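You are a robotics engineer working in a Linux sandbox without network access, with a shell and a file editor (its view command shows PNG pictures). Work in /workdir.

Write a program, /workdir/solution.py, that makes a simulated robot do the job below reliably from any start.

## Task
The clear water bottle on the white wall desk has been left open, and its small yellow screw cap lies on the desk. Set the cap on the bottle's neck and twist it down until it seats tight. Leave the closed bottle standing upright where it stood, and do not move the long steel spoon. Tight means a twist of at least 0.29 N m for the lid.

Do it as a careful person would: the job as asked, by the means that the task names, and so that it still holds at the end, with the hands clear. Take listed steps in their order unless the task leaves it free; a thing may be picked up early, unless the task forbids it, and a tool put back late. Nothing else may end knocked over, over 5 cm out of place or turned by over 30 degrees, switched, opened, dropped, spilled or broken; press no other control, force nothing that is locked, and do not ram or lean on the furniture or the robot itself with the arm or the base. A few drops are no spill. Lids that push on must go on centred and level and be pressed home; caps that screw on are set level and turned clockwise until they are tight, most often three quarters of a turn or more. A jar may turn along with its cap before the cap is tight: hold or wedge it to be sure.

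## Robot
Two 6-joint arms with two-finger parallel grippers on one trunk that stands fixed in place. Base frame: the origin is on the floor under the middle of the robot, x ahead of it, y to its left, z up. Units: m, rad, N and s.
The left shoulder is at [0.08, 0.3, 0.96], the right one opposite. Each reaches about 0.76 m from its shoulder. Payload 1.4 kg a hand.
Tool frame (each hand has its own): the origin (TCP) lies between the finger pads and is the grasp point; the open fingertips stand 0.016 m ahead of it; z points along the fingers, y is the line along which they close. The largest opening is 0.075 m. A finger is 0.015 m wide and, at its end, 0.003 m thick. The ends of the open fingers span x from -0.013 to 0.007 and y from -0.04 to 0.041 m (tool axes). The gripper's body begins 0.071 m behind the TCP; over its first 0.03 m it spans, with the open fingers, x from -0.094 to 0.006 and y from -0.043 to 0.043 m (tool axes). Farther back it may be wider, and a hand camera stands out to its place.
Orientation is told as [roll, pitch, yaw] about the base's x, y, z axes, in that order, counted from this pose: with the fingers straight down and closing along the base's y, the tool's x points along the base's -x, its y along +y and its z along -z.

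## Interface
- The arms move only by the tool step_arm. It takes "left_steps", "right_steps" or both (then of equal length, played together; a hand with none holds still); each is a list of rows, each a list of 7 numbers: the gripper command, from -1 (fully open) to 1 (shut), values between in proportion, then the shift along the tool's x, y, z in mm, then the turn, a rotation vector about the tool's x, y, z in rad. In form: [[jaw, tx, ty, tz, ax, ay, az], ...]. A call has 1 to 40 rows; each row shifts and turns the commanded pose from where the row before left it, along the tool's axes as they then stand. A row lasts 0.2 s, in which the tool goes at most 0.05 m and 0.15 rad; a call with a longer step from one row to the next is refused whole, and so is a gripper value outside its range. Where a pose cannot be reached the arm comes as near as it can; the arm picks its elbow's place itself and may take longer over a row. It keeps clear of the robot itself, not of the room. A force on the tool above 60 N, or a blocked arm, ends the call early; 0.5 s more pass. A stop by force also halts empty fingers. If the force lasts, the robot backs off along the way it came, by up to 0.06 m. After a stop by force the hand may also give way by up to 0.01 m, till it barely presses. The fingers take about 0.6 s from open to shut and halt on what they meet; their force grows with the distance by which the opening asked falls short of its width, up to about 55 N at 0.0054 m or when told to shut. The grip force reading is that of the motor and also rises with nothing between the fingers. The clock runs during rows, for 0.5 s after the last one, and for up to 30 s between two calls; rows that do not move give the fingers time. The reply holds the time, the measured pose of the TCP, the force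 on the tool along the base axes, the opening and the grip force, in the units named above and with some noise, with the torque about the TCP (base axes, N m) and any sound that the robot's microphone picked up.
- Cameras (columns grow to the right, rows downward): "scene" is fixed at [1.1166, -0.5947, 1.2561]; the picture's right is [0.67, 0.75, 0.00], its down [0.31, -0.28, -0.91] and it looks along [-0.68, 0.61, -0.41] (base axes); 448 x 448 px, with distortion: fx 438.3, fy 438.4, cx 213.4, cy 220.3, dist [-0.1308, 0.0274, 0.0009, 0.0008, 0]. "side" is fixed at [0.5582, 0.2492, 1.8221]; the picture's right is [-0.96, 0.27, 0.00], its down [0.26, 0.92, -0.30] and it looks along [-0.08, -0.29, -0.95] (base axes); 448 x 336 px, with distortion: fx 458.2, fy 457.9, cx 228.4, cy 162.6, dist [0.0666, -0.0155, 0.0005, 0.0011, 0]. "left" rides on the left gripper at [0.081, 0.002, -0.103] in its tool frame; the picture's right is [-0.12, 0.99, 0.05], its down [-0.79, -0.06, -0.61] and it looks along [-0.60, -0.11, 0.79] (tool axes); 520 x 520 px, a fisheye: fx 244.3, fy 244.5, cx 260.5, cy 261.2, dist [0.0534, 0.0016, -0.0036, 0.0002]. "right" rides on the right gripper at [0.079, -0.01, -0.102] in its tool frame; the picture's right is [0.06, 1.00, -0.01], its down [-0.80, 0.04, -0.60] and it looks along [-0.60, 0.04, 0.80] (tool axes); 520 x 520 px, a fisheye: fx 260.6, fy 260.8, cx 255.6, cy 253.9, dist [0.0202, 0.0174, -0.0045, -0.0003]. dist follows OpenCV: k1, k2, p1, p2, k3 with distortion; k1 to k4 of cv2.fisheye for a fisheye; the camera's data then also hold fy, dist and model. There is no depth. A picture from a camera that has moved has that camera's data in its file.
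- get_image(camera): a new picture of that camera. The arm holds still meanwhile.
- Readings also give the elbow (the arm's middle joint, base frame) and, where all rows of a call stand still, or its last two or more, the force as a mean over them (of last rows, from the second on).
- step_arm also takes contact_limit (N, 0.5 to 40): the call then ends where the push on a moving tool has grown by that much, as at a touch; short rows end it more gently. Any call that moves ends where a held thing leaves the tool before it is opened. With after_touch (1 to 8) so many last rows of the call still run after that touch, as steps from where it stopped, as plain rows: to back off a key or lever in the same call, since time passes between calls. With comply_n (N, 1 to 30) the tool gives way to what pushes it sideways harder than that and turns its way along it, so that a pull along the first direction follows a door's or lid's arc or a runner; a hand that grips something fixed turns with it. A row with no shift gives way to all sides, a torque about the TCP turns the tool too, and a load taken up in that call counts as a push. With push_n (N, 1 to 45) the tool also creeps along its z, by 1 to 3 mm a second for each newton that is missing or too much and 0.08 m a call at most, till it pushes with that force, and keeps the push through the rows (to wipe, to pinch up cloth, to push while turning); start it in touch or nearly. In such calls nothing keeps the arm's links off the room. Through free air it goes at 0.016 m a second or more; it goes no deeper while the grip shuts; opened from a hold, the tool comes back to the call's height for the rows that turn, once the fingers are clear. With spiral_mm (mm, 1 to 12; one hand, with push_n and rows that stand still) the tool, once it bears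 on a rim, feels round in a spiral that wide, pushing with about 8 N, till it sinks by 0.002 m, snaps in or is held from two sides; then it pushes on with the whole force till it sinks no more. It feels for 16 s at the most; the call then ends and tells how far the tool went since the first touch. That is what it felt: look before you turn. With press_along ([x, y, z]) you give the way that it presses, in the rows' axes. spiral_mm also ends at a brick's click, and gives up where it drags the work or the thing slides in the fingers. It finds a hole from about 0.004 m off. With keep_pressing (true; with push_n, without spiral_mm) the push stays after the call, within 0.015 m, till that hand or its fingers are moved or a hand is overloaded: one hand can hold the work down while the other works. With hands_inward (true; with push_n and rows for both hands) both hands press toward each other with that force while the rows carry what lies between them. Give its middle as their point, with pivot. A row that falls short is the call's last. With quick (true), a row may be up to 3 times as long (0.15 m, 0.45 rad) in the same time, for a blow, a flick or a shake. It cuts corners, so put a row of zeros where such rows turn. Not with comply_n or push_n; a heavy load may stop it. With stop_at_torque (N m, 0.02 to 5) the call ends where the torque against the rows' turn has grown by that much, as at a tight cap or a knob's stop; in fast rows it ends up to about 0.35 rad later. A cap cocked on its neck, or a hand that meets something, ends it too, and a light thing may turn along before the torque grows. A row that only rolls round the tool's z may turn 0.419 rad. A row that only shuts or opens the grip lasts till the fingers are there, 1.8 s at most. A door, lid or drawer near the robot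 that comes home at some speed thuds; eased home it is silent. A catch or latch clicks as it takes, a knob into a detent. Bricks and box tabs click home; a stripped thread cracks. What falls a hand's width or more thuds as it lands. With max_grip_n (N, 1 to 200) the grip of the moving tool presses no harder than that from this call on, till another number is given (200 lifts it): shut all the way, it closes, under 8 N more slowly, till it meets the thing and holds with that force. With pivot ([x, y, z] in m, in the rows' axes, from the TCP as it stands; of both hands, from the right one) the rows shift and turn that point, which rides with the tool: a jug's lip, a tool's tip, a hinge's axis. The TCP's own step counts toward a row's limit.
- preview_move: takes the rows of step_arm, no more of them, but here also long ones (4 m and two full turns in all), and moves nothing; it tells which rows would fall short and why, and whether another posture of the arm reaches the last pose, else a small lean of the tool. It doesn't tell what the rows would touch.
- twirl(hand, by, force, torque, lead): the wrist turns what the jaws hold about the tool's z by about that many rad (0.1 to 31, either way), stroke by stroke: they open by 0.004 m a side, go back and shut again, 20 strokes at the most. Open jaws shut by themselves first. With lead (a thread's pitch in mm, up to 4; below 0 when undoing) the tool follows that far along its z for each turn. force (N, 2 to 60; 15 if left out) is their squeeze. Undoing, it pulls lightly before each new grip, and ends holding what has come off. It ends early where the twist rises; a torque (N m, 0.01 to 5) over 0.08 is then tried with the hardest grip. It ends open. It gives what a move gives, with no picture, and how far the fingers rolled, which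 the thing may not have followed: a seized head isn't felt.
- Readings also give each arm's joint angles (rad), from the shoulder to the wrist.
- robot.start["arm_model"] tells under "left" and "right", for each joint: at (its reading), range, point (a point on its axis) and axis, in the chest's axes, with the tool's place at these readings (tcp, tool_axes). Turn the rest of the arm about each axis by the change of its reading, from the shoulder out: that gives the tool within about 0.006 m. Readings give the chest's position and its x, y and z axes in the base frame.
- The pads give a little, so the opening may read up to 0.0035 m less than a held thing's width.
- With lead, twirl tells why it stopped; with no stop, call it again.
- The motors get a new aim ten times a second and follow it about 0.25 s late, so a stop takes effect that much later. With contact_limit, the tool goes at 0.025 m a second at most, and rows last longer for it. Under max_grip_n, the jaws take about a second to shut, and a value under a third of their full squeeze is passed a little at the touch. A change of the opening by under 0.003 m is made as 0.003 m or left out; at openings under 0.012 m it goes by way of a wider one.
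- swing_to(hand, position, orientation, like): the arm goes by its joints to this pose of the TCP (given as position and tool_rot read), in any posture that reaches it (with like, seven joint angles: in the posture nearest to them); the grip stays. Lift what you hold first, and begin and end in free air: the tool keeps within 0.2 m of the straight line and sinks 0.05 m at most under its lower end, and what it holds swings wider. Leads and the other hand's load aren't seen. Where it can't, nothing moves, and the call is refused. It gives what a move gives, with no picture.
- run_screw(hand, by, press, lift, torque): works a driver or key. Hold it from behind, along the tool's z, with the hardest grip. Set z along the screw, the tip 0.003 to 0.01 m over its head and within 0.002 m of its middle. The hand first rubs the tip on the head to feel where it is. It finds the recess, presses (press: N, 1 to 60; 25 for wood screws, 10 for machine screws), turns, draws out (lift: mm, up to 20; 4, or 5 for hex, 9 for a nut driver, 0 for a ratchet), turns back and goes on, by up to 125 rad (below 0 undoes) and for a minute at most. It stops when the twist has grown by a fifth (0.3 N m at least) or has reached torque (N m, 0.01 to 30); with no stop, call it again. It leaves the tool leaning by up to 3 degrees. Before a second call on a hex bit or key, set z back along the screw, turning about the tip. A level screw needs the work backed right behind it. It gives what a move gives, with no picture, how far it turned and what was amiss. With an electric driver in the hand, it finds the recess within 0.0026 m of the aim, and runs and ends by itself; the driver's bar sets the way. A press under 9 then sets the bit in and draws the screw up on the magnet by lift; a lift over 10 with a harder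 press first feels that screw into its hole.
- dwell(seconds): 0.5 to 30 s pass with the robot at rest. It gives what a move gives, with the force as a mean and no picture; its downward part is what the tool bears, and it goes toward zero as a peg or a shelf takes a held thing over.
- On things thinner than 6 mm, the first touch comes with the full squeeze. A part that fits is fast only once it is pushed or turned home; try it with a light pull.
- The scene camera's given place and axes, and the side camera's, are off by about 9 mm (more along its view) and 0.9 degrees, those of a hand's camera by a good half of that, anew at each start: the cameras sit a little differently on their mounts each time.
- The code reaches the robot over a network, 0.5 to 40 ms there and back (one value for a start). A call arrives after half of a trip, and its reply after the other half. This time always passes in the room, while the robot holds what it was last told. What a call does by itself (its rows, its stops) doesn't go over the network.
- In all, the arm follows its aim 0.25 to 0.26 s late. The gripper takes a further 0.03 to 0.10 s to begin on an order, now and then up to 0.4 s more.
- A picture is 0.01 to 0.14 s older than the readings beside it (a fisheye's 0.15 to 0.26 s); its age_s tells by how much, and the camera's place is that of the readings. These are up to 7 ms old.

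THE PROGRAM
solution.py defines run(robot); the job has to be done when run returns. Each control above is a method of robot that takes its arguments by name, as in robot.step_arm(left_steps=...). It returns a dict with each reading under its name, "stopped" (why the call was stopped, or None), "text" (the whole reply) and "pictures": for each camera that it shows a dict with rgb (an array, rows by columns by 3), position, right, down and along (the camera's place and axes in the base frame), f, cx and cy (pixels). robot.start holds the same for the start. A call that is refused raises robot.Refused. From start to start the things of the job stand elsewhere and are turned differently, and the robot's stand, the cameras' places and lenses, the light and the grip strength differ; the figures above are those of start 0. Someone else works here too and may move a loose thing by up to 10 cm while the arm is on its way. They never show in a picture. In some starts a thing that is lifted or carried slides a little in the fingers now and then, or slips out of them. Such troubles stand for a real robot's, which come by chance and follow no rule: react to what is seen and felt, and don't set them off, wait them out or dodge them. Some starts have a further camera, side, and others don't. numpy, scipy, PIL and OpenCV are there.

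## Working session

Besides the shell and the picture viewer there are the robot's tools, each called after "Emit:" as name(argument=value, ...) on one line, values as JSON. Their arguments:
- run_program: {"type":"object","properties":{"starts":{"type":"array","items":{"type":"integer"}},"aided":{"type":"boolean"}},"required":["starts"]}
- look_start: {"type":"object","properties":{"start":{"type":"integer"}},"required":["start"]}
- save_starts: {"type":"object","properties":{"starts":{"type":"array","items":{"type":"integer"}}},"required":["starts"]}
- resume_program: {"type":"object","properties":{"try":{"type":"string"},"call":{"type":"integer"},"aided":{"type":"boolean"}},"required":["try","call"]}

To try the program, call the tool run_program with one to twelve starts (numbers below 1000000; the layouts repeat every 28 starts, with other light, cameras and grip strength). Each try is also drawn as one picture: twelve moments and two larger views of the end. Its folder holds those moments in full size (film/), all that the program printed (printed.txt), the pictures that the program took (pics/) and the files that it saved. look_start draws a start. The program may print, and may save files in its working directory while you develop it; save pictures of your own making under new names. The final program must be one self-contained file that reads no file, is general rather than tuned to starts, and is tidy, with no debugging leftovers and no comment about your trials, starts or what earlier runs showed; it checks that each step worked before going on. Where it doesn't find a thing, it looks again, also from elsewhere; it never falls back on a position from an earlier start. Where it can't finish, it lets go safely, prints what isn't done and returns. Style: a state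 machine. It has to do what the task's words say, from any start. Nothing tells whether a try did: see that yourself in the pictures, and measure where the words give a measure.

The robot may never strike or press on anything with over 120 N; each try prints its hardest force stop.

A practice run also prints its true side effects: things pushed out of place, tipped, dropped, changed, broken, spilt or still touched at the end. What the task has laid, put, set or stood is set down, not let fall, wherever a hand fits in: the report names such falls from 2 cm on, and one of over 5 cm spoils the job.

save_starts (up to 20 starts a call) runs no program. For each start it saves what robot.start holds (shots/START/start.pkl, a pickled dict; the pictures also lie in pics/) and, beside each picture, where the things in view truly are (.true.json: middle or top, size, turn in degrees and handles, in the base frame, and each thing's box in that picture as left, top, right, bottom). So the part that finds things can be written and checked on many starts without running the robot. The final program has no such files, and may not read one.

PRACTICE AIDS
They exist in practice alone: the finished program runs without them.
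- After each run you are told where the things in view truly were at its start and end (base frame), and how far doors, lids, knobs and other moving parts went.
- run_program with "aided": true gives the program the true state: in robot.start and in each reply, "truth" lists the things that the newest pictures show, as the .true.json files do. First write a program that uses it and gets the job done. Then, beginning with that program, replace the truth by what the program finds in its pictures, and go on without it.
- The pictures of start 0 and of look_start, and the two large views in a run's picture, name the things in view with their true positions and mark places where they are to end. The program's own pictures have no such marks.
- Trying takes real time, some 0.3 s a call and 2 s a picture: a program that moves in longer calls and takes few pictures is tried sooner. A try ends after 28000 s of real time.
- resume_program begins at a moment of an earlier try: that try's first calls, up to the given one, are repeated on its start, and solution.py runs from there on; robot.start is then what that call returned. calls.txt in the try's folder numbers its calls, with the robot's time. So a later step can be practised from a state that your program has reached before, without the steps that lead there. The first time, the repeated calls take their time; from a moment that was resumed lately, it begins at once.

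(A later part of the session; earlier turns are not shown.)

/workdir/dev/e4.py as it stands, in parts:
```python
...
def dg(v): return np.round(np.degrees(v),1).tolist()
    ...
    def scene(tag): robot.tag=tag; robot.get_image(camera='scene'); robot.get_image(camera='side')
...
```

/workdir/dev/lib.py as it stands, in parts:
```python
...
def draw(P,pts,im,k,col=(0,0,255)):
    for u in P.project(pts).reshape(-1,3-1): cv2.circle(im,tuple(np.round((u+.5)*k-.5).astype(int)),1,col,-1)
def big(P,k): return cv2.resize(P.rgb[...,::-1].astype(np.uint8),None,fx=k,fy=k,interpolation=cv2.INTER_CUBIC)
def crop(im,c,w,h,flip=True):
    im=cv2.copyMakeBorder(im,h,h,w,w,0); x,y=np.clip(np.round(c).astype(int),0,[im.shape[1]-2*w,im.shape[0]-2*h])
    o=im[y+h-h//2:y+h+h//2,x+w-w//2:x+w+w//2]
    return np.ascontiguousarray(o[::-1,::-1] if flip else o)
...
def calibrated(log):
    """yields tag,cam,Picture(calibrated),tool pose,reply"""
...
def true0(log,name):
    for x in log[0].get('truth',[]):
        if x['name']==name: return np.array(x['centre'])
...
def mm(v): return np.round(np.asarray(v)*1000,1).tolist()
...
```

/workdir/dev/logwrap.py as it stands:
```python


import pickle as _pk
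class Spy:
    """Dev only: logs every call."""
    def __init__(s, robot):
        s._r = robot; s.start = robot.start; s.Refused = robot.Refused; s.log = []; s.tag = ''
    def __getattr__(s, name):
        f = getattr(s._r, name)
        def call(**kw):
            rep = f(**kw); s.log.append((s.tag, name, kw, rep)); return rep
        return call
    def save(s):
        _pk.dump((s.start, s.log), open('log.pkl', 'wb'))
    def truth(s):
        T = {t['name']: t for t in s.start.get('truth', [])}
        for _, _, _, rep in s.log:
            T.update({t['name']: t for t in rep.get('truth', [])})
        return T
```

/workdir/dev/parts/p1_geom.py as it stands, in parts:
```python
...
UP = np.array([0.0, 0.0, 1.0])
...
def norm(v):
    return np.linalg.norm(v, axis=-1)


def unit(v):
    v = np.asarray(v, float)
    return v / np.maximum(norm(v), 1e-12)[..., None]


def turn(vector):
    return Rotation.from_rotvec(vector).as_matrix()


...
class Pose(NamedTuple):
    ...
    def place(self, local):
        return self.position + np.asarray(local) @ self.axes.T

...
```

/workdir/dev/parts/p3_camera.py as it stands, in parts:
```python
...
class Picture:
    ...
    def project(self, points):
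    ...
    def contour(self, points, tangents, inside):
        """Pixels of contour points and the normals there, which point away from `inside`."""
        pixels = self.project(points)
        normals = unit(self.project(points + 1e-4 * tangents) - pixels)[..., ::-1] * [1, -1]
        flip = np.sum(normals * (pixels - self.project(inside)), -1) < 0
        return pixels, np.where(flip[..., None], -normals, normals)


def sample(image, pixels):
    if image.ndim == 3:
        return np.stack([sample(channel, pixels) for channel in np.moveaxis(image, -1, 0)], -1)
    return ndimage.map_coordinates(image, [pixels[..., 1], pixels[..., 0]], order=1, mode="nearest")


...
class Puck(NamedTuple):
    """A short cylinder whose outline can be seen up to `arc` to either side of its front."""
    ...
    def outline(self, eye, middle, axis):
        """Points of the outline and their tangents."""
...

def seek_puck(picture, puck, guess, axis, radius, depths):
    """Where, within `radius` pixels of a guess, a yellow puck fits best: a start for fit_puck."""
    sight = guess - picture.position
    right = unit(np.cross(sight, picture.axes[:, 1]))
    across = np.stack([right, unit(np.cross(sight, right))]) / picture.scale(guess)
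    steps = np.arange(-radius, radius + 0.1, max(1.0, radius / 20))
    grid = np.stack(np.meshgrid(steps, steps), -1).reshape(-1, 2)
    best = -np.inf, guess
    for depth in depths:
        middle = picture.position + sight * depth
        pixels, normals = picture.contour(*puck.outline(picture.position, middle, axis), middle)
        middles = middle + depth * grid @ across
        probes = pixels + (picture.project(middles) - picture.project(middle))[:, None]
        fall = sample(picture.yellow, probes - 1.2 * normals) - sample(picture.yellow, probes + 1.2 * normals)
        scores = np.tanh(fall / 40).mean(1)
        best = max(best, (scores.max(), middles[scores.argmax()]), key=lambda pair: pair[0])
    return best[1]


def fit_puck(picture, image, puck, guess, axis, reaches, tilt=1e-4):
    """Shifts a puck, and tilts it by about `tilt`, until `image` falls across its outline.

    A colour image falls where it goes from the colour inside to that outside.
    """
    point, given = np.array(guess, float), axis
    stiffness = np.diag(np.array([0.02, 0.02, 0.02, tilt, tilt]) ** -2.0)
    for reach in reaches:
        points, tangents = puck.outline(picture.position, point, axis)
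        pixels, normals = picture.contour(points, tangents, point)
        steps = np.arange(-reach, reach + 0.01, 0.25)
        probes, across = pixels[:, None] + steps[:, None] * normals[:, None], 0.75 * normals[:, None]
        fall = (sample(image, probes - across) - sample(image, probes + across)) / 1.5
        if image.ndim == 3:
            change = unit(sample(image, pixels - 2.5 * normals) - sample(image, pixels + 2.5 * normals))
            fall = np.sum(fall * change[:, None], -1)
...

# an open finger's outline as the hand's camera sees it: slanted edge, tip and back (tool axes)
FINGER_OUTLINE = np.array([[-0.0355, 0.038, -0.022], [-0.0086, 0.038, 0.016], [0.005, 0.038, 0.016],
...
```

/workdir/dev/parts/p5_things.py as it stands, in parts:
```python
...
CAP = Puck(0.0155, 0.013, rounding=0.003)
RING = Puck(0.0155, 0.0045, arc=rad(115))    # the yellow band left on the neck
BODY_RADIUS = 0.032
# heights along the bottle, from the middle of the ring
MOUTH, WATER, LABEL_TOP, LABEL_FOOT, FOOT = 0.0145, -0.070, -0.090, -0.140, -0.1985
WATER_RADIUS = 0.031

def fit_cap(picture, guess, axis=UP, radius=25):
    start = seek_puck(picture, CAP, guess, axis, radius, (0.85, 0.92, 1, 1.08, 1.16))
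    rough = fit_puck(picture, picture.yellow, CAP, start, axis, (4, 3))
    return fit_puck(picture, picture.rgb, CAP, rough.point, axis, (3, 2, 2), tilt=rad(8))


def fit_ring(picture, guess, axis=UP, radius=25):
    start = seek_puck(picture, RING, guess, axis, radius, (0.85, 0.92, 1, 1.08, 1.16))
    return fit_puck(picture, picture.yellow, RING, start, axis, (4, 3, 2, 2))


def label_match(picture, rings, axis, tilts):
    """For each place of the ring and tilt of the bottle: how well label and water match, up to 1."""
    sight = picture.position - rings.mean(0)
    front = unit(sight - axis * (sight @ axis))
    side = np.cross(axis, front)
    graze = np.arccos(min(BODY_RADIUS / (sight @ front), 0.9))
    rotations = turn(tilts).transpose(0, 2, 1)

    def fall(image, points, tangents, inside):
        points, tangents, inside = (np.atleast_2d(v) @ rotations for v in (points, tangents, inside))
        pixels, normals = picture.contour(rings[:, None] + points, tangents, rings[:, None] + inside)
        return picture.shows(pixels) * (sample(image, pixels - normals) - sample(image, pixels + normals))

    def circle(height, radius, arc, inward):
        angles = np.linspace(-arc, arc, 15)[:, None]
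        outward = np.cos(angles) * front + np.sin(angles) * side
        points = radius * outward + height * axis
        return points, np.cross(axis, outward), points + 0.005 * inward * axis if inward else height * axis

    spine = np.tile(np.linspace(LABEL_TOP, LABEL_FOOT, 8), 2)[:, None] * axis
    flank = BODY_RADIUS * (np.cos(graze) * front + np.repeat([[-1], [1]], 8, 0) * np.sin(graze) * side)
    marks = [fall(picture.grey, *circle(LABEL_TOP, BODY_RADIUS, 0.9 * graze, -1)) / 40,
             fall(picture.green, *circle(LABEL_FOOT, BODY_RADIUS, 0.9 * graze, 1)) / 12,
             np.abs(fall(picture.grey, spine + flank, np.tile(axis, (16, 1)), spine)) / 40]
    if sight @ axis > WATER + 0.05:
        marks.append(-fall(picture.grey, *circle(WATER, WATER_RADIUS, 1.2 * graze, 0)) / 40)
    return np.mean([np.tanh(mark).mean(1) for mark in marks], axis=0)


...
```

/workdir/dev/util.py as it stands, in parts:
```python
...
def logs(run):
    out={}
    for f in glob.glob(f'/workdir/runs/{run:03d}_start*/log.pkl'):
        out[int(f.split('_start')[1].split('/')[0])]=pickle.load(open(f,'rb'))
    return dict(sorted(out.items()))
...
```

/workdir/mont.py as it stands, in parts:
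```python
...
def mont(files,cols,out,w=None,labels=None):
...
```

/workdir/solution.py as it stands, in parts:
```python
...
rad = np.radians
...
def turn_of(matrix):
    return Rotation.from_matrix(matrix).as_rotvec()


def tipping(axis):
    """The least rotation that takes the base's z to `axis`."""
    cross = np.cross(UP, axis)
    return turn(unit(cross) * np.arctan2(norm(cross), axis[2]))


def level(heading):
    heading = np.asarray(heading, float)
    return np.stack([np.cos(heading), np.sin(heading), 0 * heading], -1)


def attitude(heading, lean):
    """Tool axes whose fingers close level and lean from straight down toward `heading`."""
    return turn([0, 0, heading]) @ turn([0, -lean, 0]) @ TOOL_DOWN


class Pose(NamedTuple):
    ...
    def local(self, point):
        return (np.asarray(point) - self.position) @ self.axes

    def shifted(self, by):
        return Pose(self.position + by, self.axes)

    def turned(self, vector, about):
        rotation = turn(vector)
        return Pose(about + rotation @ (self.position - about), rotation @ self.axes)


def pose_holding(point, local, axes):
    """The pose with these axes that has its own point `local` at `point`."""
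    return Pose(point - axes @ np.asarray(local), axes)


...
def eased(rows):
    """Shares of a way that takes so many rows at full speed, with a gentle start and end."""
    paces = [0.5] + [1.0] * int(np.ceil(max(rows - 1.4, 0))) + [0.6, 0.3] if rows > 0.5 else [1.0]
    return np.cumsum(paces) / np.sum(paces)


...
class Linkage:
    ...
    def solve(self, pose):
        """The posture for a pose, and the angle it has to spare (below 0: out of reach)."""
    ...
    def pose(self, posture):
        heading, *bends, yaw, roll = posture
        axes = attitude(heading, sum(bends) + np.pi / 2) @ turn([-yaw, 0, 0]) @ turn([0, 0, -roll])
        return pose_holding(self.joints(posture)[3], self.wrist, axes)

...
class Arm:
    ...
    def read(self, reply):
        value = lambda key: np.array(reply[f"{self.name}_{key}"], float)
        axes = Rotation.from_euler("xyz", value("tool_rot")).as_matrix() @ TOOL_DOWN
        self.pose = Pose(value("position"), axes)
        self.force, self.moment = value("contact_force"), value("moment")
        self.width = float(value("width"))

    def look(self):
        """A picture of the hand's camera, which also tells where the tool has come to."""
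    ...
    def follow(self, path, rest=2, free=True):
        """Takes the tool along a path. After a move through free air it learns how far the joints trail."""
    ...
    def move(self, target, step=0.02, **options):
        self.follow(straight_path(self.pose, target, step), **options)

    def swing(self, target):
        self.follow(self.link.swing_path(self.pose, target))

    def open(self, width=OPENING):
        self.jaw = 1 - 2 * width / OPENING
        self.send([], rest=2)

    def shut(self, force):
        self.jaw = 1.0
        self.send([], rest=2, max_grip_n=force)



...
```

View /workdir/m1.png

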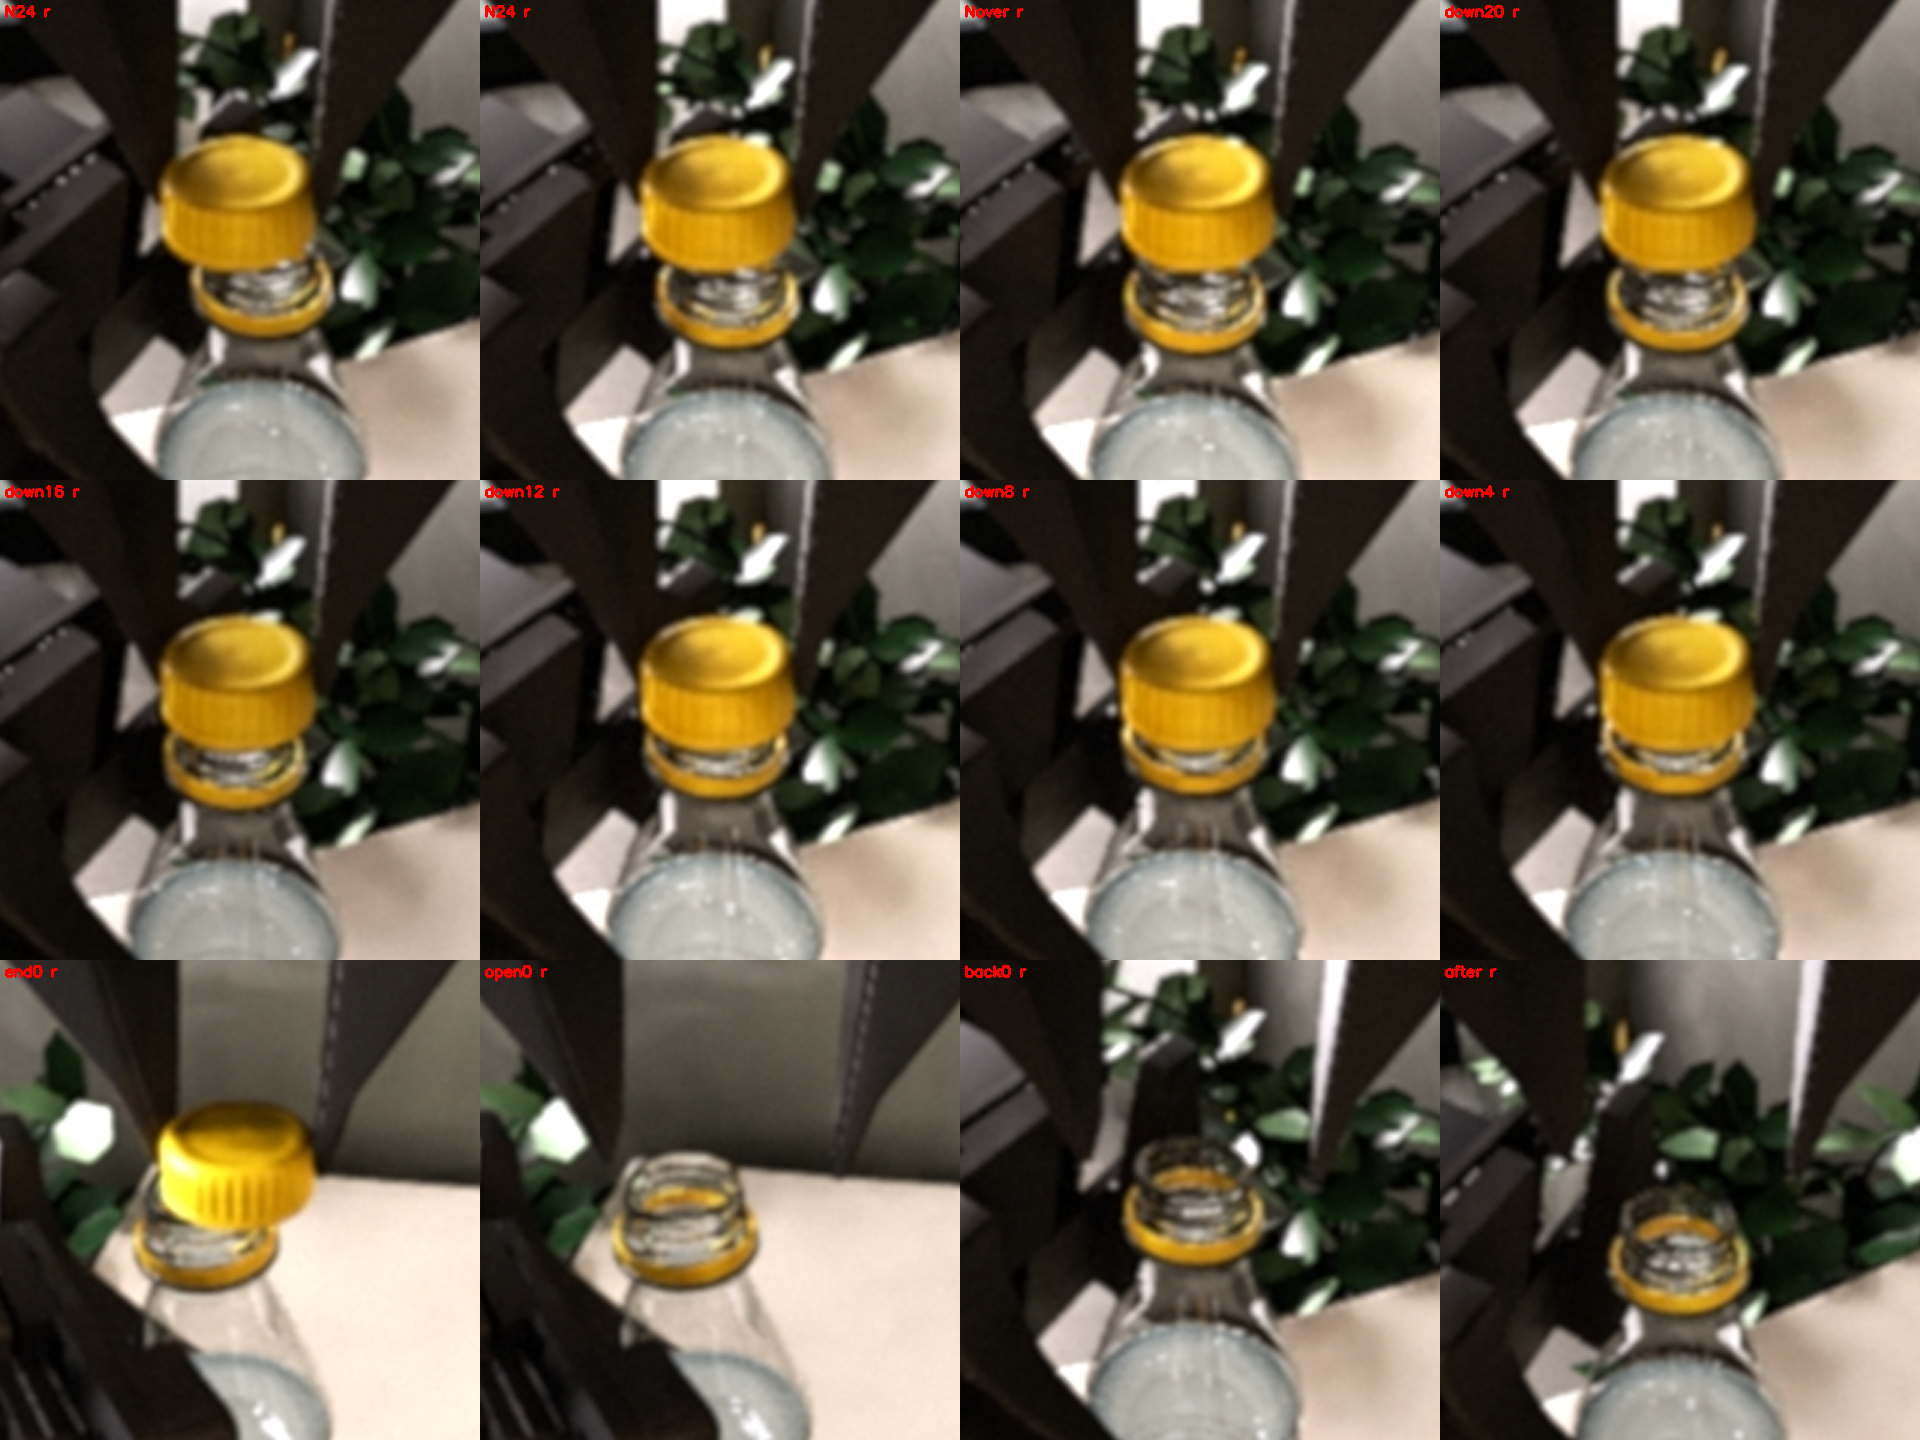

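View /workdir/runs/007_start24/film.png

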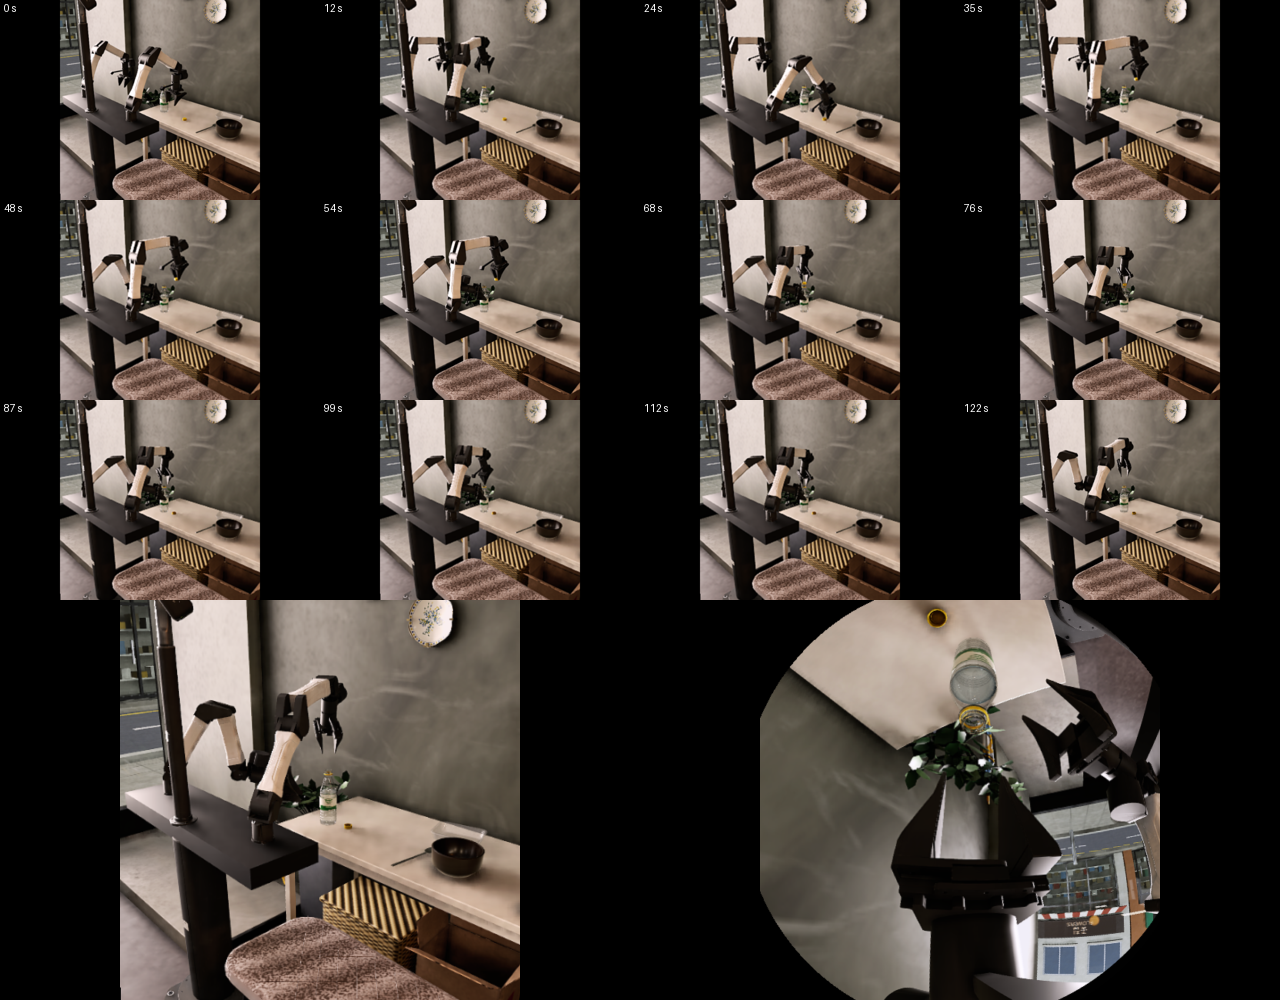

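```bash
cd /workdir/dev
cat > t18.py <<'EOF'
from lib import *
log=logs(7)[24]; R=true0(log,'water bottle')+[0,0,0.092]; up=unit([-0.012,0.007,1]); held=np.array([0.005,0,0.011])
ims=[]
for tag,c,P,T,rep in calibrated(log):
    tr={t['name']:t for t in rep.get('truth',[])}
    if c=='right' and (tag[0]=='N' or tag[:3] in('dow','end','ope','bac','aft','ove')):
        r=fit_ring(P,R,up,20); f=fit_cap(P,T.place(held),up,6); ray=unit(r.point-P.position)
        b=tr.get('water bottle',{}); l=tr.get('lid',{})
        print('%-7s'%tag,'ring',mm(r.point),'d',round(norm(r.point-P.position),3),'ray',ray.round(2),'cap',mm(f.point),'| true',b.get('centre'),b.get('tilt'),l.get('centre'),l.get('tilt'))
        if tag in('N30','Nover','down8','open0','back0','after'):
            k=7; im=big(P,k); draw(P,RING.outline(P.position,r.point,up)[0],im,k); ims.append(crop(im,P.project(r.point+UP*0.005)*k,600,600))
mont(ims,3,'/workdir/m1.png')
EOF
python t18.py
```

```text
overB   ring [483.1, -139.3, 944.3] d 0.175 ray [ 0.64  0.34 -0.69] cap [495.4, -120.5, 991.6] | true [0.488, -0.135, 0.848] 0 [0.483, -0.351, 0.748] 0
N30     ring [487.6, -141.0, 943.7] d 0.176 ray [ 0.2   0.65 -0.73] cap [485.3, -139.9, 984.2] | true [0.488, -0.135, 0.848] 0 [0.484, -0.136, 0.985] 2
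N24     ring [482.7, -140.6, 962.7] d 0.152 ray [ 0.2   0.76 -0.62] cap [483.3, -138.3, 964.7] | true [0.488, -0.135, 0.848] 0 [0.482, -0.137, 0.967] 1
N24     ring [488.3, -140.1, 943.1] d 0.165 ray [ 0.2   0.7  -0.68] cap [486.8, -138.9, 967.3] | true [0.488, -0.135, 0.848] 0 [0.485, -0.136, 0.968] 1
Nover   ring [488.0, -142.6, 945.2] d 0.164 ray [ 0.2   0.7  -0.68] cap [488.9, -140.6, 969.2] | true [0.488, -0.135, 0.848] 0 [0.488, -0.137, 0.97] 2
down20  ring [488.3, -141.2, 943.7] d 0.167 ray [ 0.2   0.7  -0.68] cap [487.9, -141.8, 970.2] | true [0.488, -0.135, 0.848] 0 [0.487, -0.138, 0.971] 2
down16  ring [487.9, -144.3, 961.8] d 0.15 ray [ 0.22  0.77 -0.6 ] cap [488.6, -141.5, 963.4] | true [0.488, -0.135, 0.848] 0 [0.487, -0.14, 0.965] 2
down12  ring [487.3, -144.5, 958.8] d 0.15 ray [ 0.22  0.77 -0.6 ] cap [487.8, -143.4, 961.6] | true [0.488, -0.135, 0.848] 0 [0.487, -0.14, 0.962] 1
down8   ring [487.6, -144.8, 957.6] d 0.149 ray [ 0.22  0.77 -0.6 ] cap [488.2, -142.9, 959.6] | true [0.488, -0.135, 0.848] 0 [0.487, -0.14, 0.961] 2
down4   ring [488.0, -144.1, 957.0] d 0.15 ray [ 0.22  0.77 -0.6 ] cap [488.4, -142.9, 959.3] | true [0.488, -0.135, 0.848] 0 [0.487, -0.14, 0.961] 2
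end0    ring [486.9, -143.7, 957.3] d 0.149 ray [ 0.79  0.2  -0.58] cap [489.3, -143.2, 958.7] | true [0.488, -0.135, 0.848] 0 [0.489, -0.142, 0.961] 2
open0   ring [487.6, -136.1, 940.3] d 0.161 ray [ 0.73  0.23 -0.64] cap [513.9, -128.3, 942.9] | true [0.488, -0.135, 0.848] 0 [0.508, -0.223, 0.748] 180
back0   ring [488.5, -139.8, 942.0] d 0.166 ray [ 0.2   0.74 -0.64] cap [486.8, -147.7, 954.3] | true None None None None
end1    ring [487.9, -136.2, 941.2] d 0.161 ray [ 0.75  0.22 -0.62] cap [483.3, -137.5, 947.6] | true None None None None
open1   ring [486.5, -138.6, 941.5] d 0.158 ray [ 0.75  0.19 -0.63] cap [498.9, -133.7, 953.9] | true None None None None
back1   ring [488.2, -143.2, 944.4] d 0.154 ray [ 0.22  0.76 -0.61] cap [488.7, -141.3, 946.3] | true None None None None
end2    ring [486.1, -138.7, 939.3] d 0.154 ray [ 0.31  0.75 -0.58] cap [484.3, -142.2, 946.8] | true None None None None
open2   ring [486.8, -138.9, 941.2] d 0.151 ray [ 0.35  0.76 -0.56] cap [487.3, -137.3, 942.9] | true None None None None
after   ring [485.7, -140.5, 943.0] d 0.169 ray [ 0.31  0.67 -0.68] cap [497.6, -115.6, 944.7] | true None None None None
```

View /workdir/m1.png

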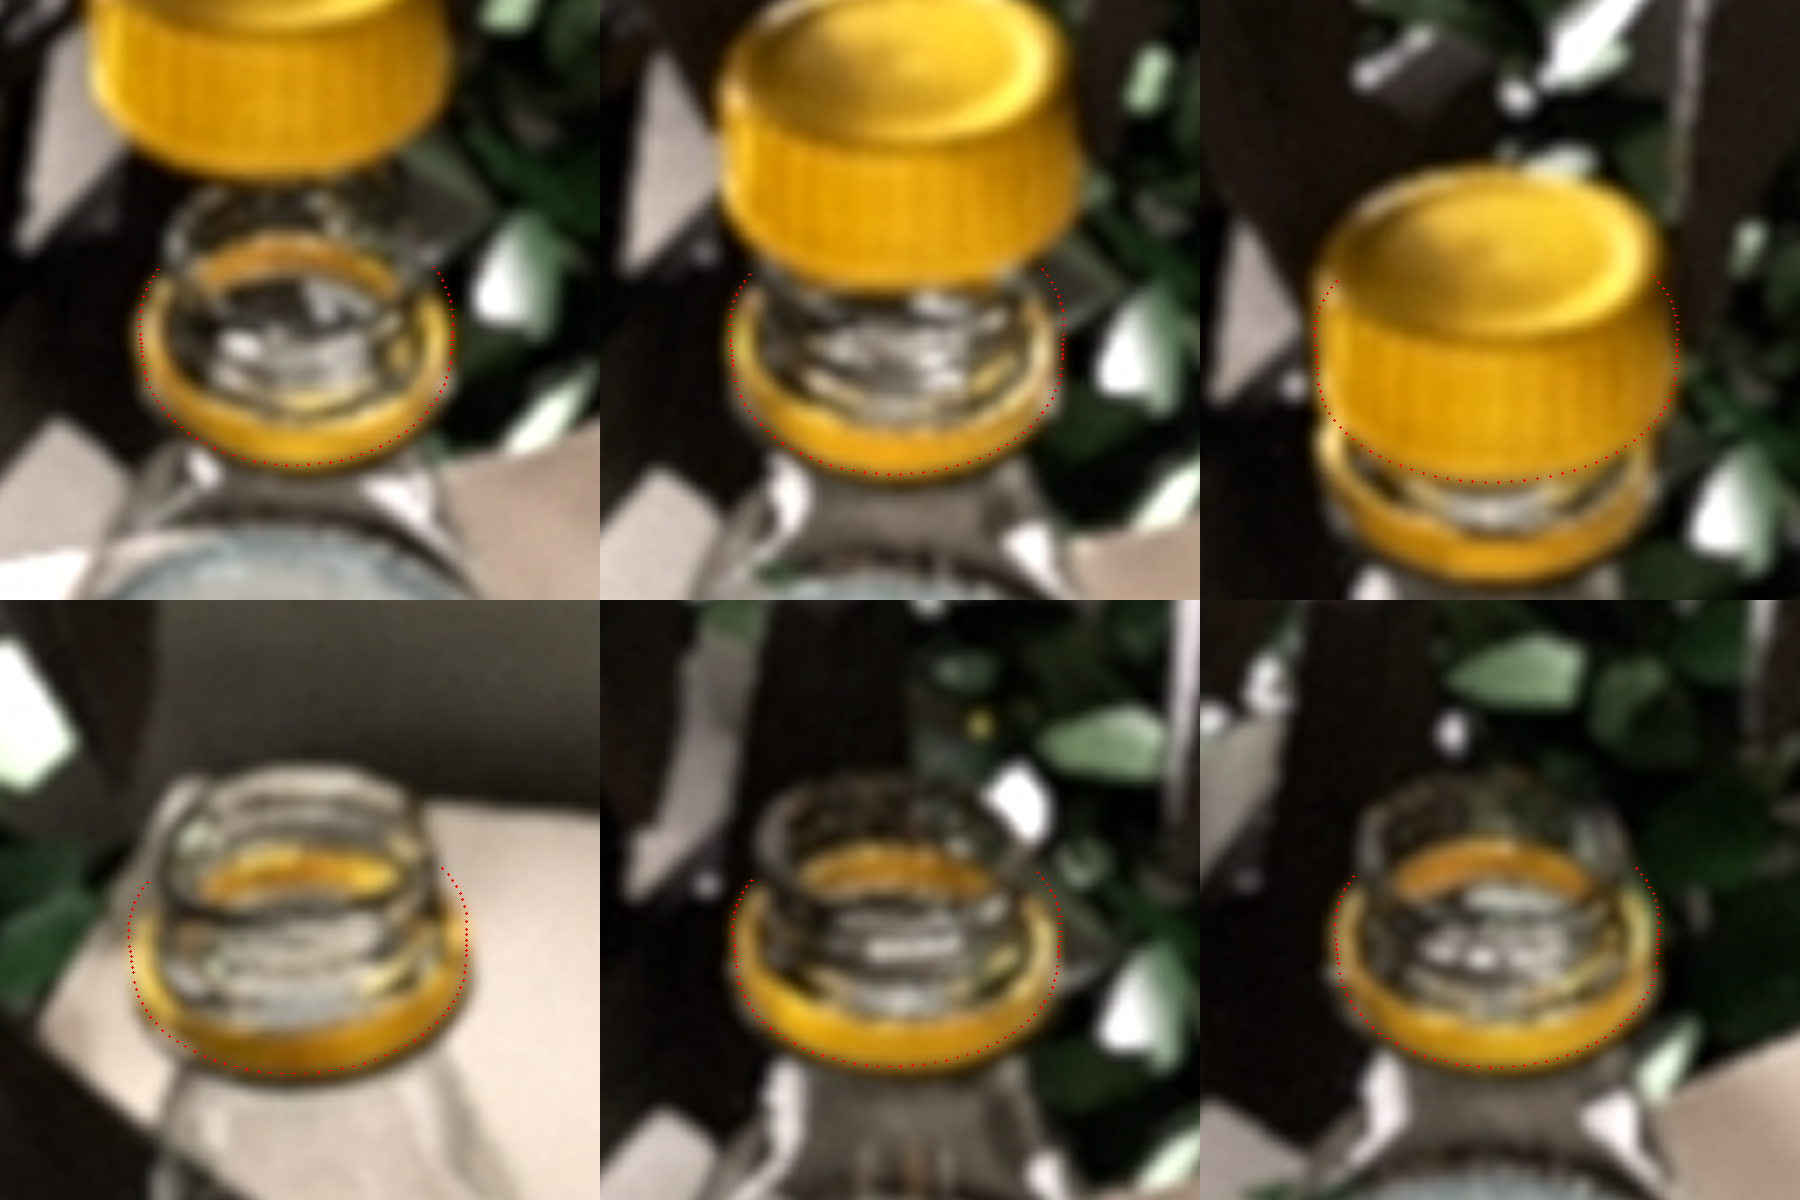

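```bash
cd /workdir/dev && python - <<'EOF'
p='/workdir/dev/parts/p3_camera.py'
s=open(p).read()
s=s.replace('''def seek_puck(picture, puck, guess, axis, radius, depths):
    """Where, within `radius` pixels of a guess, a yellow puck fits best: a start for fit_puck."""''','''def seek_puck(picture, image, puck, guess, axis, radius, depths):
    """Where, within `radius` pixels of a guess, a puck fits best: a start for fit_puck."""''')
s=s.replace("fall = sample(picture.yellow, probes - 1.2 * normals) - sample(picture.yellow, probes + 1.2 * normals)","fall = sample(image, probes - 1.2 * normals) - sample(image, probes + 1.2 * normals)")
s=s.replace('''def fit_puck(picture, image, puck, guess, axis, reaches, tilt=1e-4):
    """Shifts a puck, and tilts it by about `tilt`, until `image` falls across its outline.
''','''def fit_puck(picture, image, puck, guess, axis, reaches, tilt=1e-4, depth=0.02):
    """Moves a puck until `image` falls across its outline. `tilt` and `depth` tell how freely.
''')
s=s.replace('''    stiffness = np.diag(np.array([0.02, 0.02, 0.02, tilt, tilt]) ** -2.0)
''','''    ray = unit(point - picture.position)
    stiffness = np.diag(np.array([0.02, 0.02, 0.02, tilt, tilt]) ** -2.0)
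    stiffness[:3, :3] += np.outer(ray, ray) / depth ** 2
''')
s=s.replace('''# an open finger's outline''','''def crossing(sightings):
    """The point that best fits (point, eye) sightings: each is vague along its view, and the last counts most."""
    weights = []
    for (point, eye), across in zip(sightings[::-1], [0.0003] + [0.0012] * len(sightings)):
        along = np.outer(unit(point - eye), unit(point - eye))
        weights.insert(0, (np.eye(3) - along) / across ** 2 + along / 0.004 ** 2)
    return np.linalg.solve(sum(weights), sum(weight @ point for weight, (point, _) in zip(weights, sightings)))


# an open finger's outline''')
open(p,'w').write(s)
p='/workdir/dev/parts/p5_things.py'
s=open(p).read()
s=s.replace("RING = Puck(0.0155,","RING = Puck(0.016,").replace("0.0145, -0.070","0.013, -0.070")
i=s.index("def fit_cap"); j=s.index("def label_match")
s=s[:i]+'''DEPTHS = 0.85, 0.92, 1.0, 1.08, 1.16


def fit_cap(picture, guess, axis=UP, radius=25):
    start = seek_puck(picture, picture.yellow, CAP, guess, axis, radius, DEPTHS if radius > 10 else (1.0,))
    rough = fit_puck(picture, picture.yellow, CAP, start, axis, (4, 3))
    return fit_puck(picture, picture.rgb, CAP, rough.point, axis, (3, 2, 2), tilt=rad(8))


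def fit_ring(picture, guess, axis=UP, radius=25, cap=None):
    """The ring near a guess. Close under a cap only its lower edge shows, which doesn't tell how far it is."""
    image, covered = picture.yellow, False
    if cap is not None:
        pixels, normals = picture.contour(*CAP.outline(picture.position, cap.point, cap.axis), cap.point)
        image = cv2.fillConvexPoly(image.copy(), cv2.convexHull(np.rint(pixels + 1.5 * normals).astype(np.int32)), 0)
        covered = (cap.point - guess) @ axis < MOUTH + 0.009
    start = seek_puck(picture, image, RING, guess, axis, radius, (1.0,) if covered else DEPTHS)
    return fit_puck(picture, image, RING._replace(arc=rad(80)) if covered else RING, start, axis, (3, 3, 2, 2),
                    depth=1e-5 if covered else 0.02)


'''+s[j:]
open(p,'w').write(s)
s=open('e4.py').read()
i=s.index("        A0,A1=")
s=s[:i]+'''        att=lambda h: tipping(up)@attitude(h,lean)
        N.swing(pose_holding(RN+UP*0.07,held,tipping(up)@attitude(hN,lean+rad(8)))); N.swing(pose_holding(RN+UP*0.045,held,att(h1)))
        S=[];H=[held]
        def see(tag,radius=10):
            robot.tag=tag; P=N.look(); f=fit_cap(P,N.pose.place(np.mean(H,0)),up,6); r=fit_ring(P,RN,up,radius,f)
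            ray=unit(r.point-P.position); side=unit(np.cross(up,ray)); vert=np.cross(ray,side); d=f.point-r.point
            d=d-unit(f.point-P.position)*(d@np.cross(side,up))/(unit(f.point-P.position)@np.cross(side,up))
            tr=robot.truth(); t=np.array(tr['lid']['centre'])-tr['water bottle']['centre']-UP*0.1065
            print(tag,'side %.1f high %.1f'%(d@side*1000,d@up*1000),'ring',mm(r.point),round(r.share,2),'held',mm(N.pose.local(f.point)),dg(f.axis[:2]),'true',mm(t),tr['lid']['tilt'],tr['lid']['yaw'],tr['water bottle']['tilt'],tr['water bottle']['yaw'],N.force)
            return P,f,r,d@side,d@up
        def hover(tag,radius=10):
            nonlocal RN,held
            P,f,r,_,_=see(tag,radius); S.append((r.point,P.position)); H.append(N.pose.local(f.point)); RN=crossing(S); held=np.mean(H,0)
        hover('hov1',25); N.move(pose_holding(RN+up*0.028,held,att(h1)),step=0.01); hover('hov2')
        N.follow([pose_holding(RN+up*0.028,held,att(h1+(h0-h1)*t)) for t in eased(10)]); hover('hov3')
        N.move(pose_holding(RN+up*0.024,held,att(h0)),step=0.01); hover('hov4'); print(mm(RN),mm(held))
        base=pose_holding(RN,held,att(h0))
        for h in (0.020,0.015,0.010,0.005):
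            N.move(base.shifted(up*h),step=0.003,free=False); see('down%d'%(h*1000),4); print('   ',mm(N.pose.place(held)-RN))
        scene('set')
        c=N.pose.place(held)
        for stroke in range(12):
            start=N.pose; done=False; out=[]
            for k in range(1,7):
                ang=(h1-h0)*k/6; prev=(h1-h0)*(k-1)/6
                N.follow([start.turned(up*a,c).shifted(-up*0.005) for a in np.linspace(prev,ang,4)[1:]],rest=0,free=False)
                tq=(N.moment+np.cross(N.pose.position-c,N.force))@up
                out.append('%.2f@%.0f'%(tq,dg(turn_of(N.pose.axes@start.axes.T)[2])))
                if tq>0.55: done=True; break
            print(stroke,*out,mm(N.pose.place(held)-c),N.width)
            P,f,r,e,g=see('end%d'%stroke,6)
            if abs(e)>0.003: print('off'); return
            N.open(0.046); robot.tag='open%d'%stroke; f=fit_cap(N.look(),N.pose.place(held),up,8)
            if done: break
            g=grip+attitude(0,lean).T@[0,0,-0.002]
            N.follow([pose_holding(f.point+(c-f.point)*t,g,att(h1+(h0-h1)*t)) for t in eased(10)])
            robot.tag='back%d'%stroke; f=fit_cap(N.look(),c,up,8)
            N.move(pose_holding(f.point,g,att(h0)),step=0.005); c=f.point; N.shut(40); held=N.pose.local(c); H[:]=[held]
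        N.move(N.pose.shifted(UP*0.03)); robot.tag='after'; N.look(); scene('after')
        N.move(N.pose.shifted(UP*0.02)); F.open(); F.move(F.pose.shifted(-level(hF)*0.12)); scene('final')
    finally:
        robot.save()
'''
open('e5.py','w').write(s)
EOF
cat parts/p*.py logwrap.py e5.py > ../solution.py
```

```text
(no output)
```

Emit:
run_program(starts=[24,17], aided=true)

```text
start 24: the program ran to its end; ended at 149 s after 125 calls; force stops 0; side effects: none; picture: runs/008_start24/film.png
truly, at the start (base frame, m): water bottle middle [0.488, -0.135, 0.848], turned -40.0 degrees; long spoon middle [0.487, -0.551, 0.743], turned -9.0 degrees; lid middle [0.483, -0.351, 0.748], turned -89.0 degrees; earthenware pot middle [0.51, -0.69, 0.779], turned -117.0 degrees; clear tub middle [0.715, -0.571, 0.759], turned -76.0 degrees
truly, at the end (base frame, m): water bottle middle [0.488, -0.135, 0.848], turned -42.0 degrees; long spoon middle [0.487, -0.551, 0.743], turned -9.0 degrees; lid middle [0.488, -0.135, 0.951], turned 59.0 degrees
truly, parts that move: cardboard box left flap turns from -90 (shut) to 60 (open) degrees: 10.1 at the start, 10.1 to 10.1 on the way, 10.1 at the end; hamper lid turns from 0 (shut) to 60 (open) degrees: -0 at the start, -0 to -0 on the way, -0 at the end
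shut 0.0604 [8.1, -5.0, 4.6] [-0.7, -1.4] 0.88 [-5.2, 0.1, 1.0] [ 3.2 -4.   1. ]
hov1 side -1.8 high 40.9 ring [490.7, -136.5, 937.5] 0.85 held [6.5, 0.3, 12.7] [4.5, 4.0] true [1.0, -2.0, 28.5] 1 -74.0 0 -40.0 [-5.8 -3.5 -4.1]
hov2 side -1.5 high 20.9 ring [490.8, -135.5, 937.9] 1.0 held [5.4, 0.4, 14.5] [3.9, 2.3] true [3.0, -1.0, 6.5] 2 -74.0 0 -40.0 [0.8 0.3 0.4]
hov3 side 0.2 high 26.8 ring [489.2, -136.7, 940.0] 0.85 held [6.2, -0.2, 12.7] [2.7, 2.1] true [1.0, 2.0, 11.5] 2 -14.0 0 -40.0 [-6.8 -1.1 -3.9]
hov4 side -0.4 high 25.0 ring [489.7, -135.3, 938.3] 0.84 held [6.3, -0.1, 12.5] [3.1, 1.6] true [1.0, 1.0, 10.5] 2 -13.0 0 -40.0 [7.1 3.1 2.3]
[489.5, -136.1, 939.1] [5.7, 0.2, 12.7]
down20 side 0.4 high 19.4 ring [489.1, -135.1, 940.0] 0.9 held [6.0, -0.1, 12.9] [2.6, 1.6] true [1.0, 0.0, 5.5] 2 -14.0 0 -40.0 [5.1 1.8 1.9]
    [-0.9, 1.2, 21.1]
down15 side 0.4 high 12.7 ring [489.3, -135.2, 940.0] 0.9 held [7.1, -0.5, 10.8] [3.4, 2.3] true [0.0, 0.0, -0.5] 0 -14.0 0 -39.0 [-0.9 -0.8  0.4]
    [-1.1, 0.1, 14.9]
down10 side 0.4 high 12.9 ring [489.9, -135.6, 939.8] 0.85 held [5.1, 0.3, 14.1] [1.7, -0.9] true [1.0, 0.0, -0.5] 1 -14.0 0 -39.0 [5.3 1.9 2.9]
    [-0.1, -0.4, 15.0]
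down5 side 0.4 high 12.7 ring [489.8, -135.3, 940.0] 0.82 held [5.6, 0.2, 13.3] [1.4, -0.5] true [0.0, 0.0, -0.5] 1 -14.0 0 -39.0 [1.3 0.  4.7]
    [-0.2, 0.6, 14.4]
0 0.07@-10 -0.00@-20 0.09@-30 0.09@-40 0.12@-50 0.08@-60 [-0.9, 0.1, -0.5] 0.0304
end0 side 0.1 high 11.4 ring [489.8, -135.1, 939.7] 0.86 held [5.5, 0.3, 14.0] [2.9, 2.0] true [-1.0, 0.0, -0.5] 0 -73.0 0 -39.0 [1.1 0.8 3. ]
1 0.08@-10 0.04@-20 0.07@-30 0.10@-40 0.09@-50 0.05@-59 [-0.6, -0.3, -1.1] 0.0304
end1 side 0.0 high 11.2 ring [489.2, -134.9, 939.0] 0.88 held [3.4, 0.1, 11.7] [4.5, 3.0] true [-1.0, 0.0, -1.5] 1 -132.0 1 -39.0 [ 0.4 -0.5  0.9]
2 0.07@-10 0.08@-20 0.11@-30 0.06@-40 0.06@-50 0.06@-60 [-0.4, -0.4, -1.2] 0.0307
end2 side 0.1 high 10.6 ring [489.6, -136.1, 939.2] 0.84 held [3.4, 0.3, 13.0] [4.6, 3.8] true [-1.0, 0.0, -2.5] 0 169.0 0 -39.0 [3.2 0.4 2.3]
3 0.11@-10 0.07@-20 0.15@-30 0.06@-40 0.04@-50 0.06@-59 [-0.8, 0.3, -1.0] 0.0304
end3 side -2.6 high -4.3 ring [491.1, -132.3, 942.1] 0.0 held [6.4, 0.2, 20.8] [7.0, 4.7] true [-1.0, -1.0, -2.5] 0 109.0 0 -39.0 [-7.7 -4.2  1.1]
4 0.05@-10 0.05@-20 0.14@-30 0.13@-40 0.41@-48 0.71@-56 [-2.9, 0.2, -0.6] 0.0304
end4 side 0.0 high 9.7 ring [488.6, -136.9, 937.8] 0.77 held [2.7, 0.2, 13.5] [1.9, 3.1] true [-2.0, 1.0, -2.5] 1 58.0 1 -43.0 [ 0.2 -0.9  2.5]

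start 17: the program crashed; ended at 30 s after 20 calls; force stops 0; side effects: desk water/cap is still touched; picture: runs/008_start17/film.png
truly, at the start (base frame, m): water bottle middle [0.478, 0.3, 0.849], turned -83.0 degrees; long spoon middle [0.71, -0.03, 0.745], turned 40.0 degrees; lid middle [0.559, 0.1, 0.749], turned -40.0 degrees
truly, at the end (base frame, m): water bottle middle [0.478, 0.3, 0.849], turned -83.0 degrees; long spoon middle [0.71, -0.03, 0.745], turned 40.0 degrees; lid middle [0.552, 0.101, 0.792], turned -40.0 degrees; clear tub middle [0.915, 0.087, 0.76], turned -14.0 degrees; earthenware pot middle [0.899, -0.103, 0.78], turned -86.0 degrees; cardboard box left flap middle [0.774, 0.075, 0.413], turned to 59.6 degrees (shut -90.0, open 60.0)
truly, parts that move: cardboard box left flap turns from -90 (shut) to 60 (open) degrees: 59.6 at the start, 59.6 to 59.6 on the way, 59.6 at the end; hamper lid turns from 0 (shut) to 60 (open) degrees: -0 at the start, -0 to -0 on the way, -0 at the end
N sees [5.7, -2.6, 4.6] [-2.3, 2.5] 0.82
lean 20.0 [2.2, 0.0, 11.2]
cap80 [564.4, 88.2, 747.7] [7.3, -10.8, -81.5] 1.0 [-4.1, 2.9]
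h25 [560.5, 91.2, 751.0] [-8.3, 3.9, -20.9] 0.99 [-1.2, 4.2]
h8 [560.3, 93.1, 752.6] [-0.5, 2.3, -2.0] 0.95 [-1.6, 4.3]
h0 [560.9, 95.1, 752.7] [-0.6, 2.3, -1.8] 0.97 [-1.4, 3.7]
h0 [560.7, 95.7, 752.0] [-0.5, 1.8, -1.5] 0.97 [ 5.9 -2.9  2.3]
width 0.0309
lift 0.0309 [3.4, -0.4, 11.4] 0.92 [-1.4, 2.0]
Traceback (most recent call last):
  File "solution.py", line 608, in run
    N.swing(Pose(np.array([*C[:2],1.06])-0.08*level(hd),A))
    ~~~~~~~^^^^^^^^^^^^^^^^^^^^^^^^^^^^^^^^^^^^^^^^^^^^^^^^
  File "solution.py", line 439, in swing
    self.follow(self.link.swing_path(self.pose, target))
    ~~~~~~~~~~~^^^^^^^^^^^^^^^^^^^^^^^^^^^^^^^^^^^^^^^^^
  File "solution.py", line 419, in follow
    raise Trouble(f"the {self.name} arm cannot reach {pose.position.round(2)}")
<run_path>.Trouble: the left arm cannot reach [0.49 0.13 1.06]
```

```bash
cd /workdir/dev
python - <<'EOF'
from lib import *
log=logs(8)[24]
seen=set()
for tag,name,kw,rep in log[1]:
    for l in rep['text'].split('\n'):
        k=l.split(':')[0]
        if k not in seen: seen.add(k); print(tag,name,l[:200])
print(log[1][-5][3].keys())
ims=[];lab=[]
for tag,c,P,T,rep in calibrated(log):
    if tag in('hov2','hov4','down15','end0','open0','end3','end4','after') and c=='right':
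        ims.append(crop(big(P,3),P.project(T.place([0.01,0,0.02]))*3,448,448)); lab.append(tag)
    if tag in('set','final') and c in('scene','side'): ims.append(big(P,1)); lab.append(tag)
mont(ims,4,'/workdir/m1.png',labels=lab)
EOF
```

```text
 step_arm time_s: 3.4
 step_arm left_position: [0.3974, 0.3009, 0.8851]
 step_arm left_tool_rot: [-0.005, -0.002, -0.002]
 step_arm left_contact_force: [-0.3, 0.0, 1.0]
 step_arm left_mean force: [-0.24, 0.15, -0.02]
 step_arm left_moment: [0.02, -0.02, 0.01]
 step_arm left_width: 0.0749
 step_arm left_grip_force: 0.1
 step_arm left_joint angles: [-0.003, 0.466, 0.0, 1.628, 1.045, 1.566, -0.005]
 step_arm left_elbow: [0.1991, 0.3009, 1.196]
 step_arm right_position: [0.3954, -0.298, 1.0154]
 step_arm right_tool_rot: [-0.004, -0.175, 0.004]
 step_arm right_contact_force: [0.6, -0.2, -1.1]
 step_arm right_mean force: [-1.52, 0.0, -2.57]
 step_arm right_moment: [0.0, -0.03, -0.01]
 step_arm right_width: 0.0749
 step_arm right_grip_force: 0.0
 step_arm right_joint angles: [0.009, 0.264, 0.0, 1.368, 1.335, 1.574, 0.003]
 step_arm right_elbow: [0.149, -0.2991, 1.215]
 step_arm right joints allow a turn about the tool's z of: [2.094, -2.094]
 step_arm chest position: [-0.0, 0.0001, 0.9601]
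 step_arm chest axes: [[1.0, 0.0, 0.0], [0.0, 1.0, 0.0], [0.0, 0.0, 1.0]]
 step_arm left joints allow a turn about the tool's z of: [2.094, -2.094]
overB get_image taken
dict_keys(['stopped', 'text', 'time_s', 'left_position', 'left_tool_rot', 'left_contact_force', 'left_mean force', 'left_moment', 'left_width', 'left_grip_force', 'left_joint angles', 'left_elbow', 'right_position', 'right_tool_rot', 'right_contact_force', 'right_mean force', 'right_moment', 'right_width', 'right_grip_force', 'right_joint angles', 'right_elbow', "right joints allow a turn about the tool's z of", 'chest position', 'chest axes', 'truth', 'pictures'])
```

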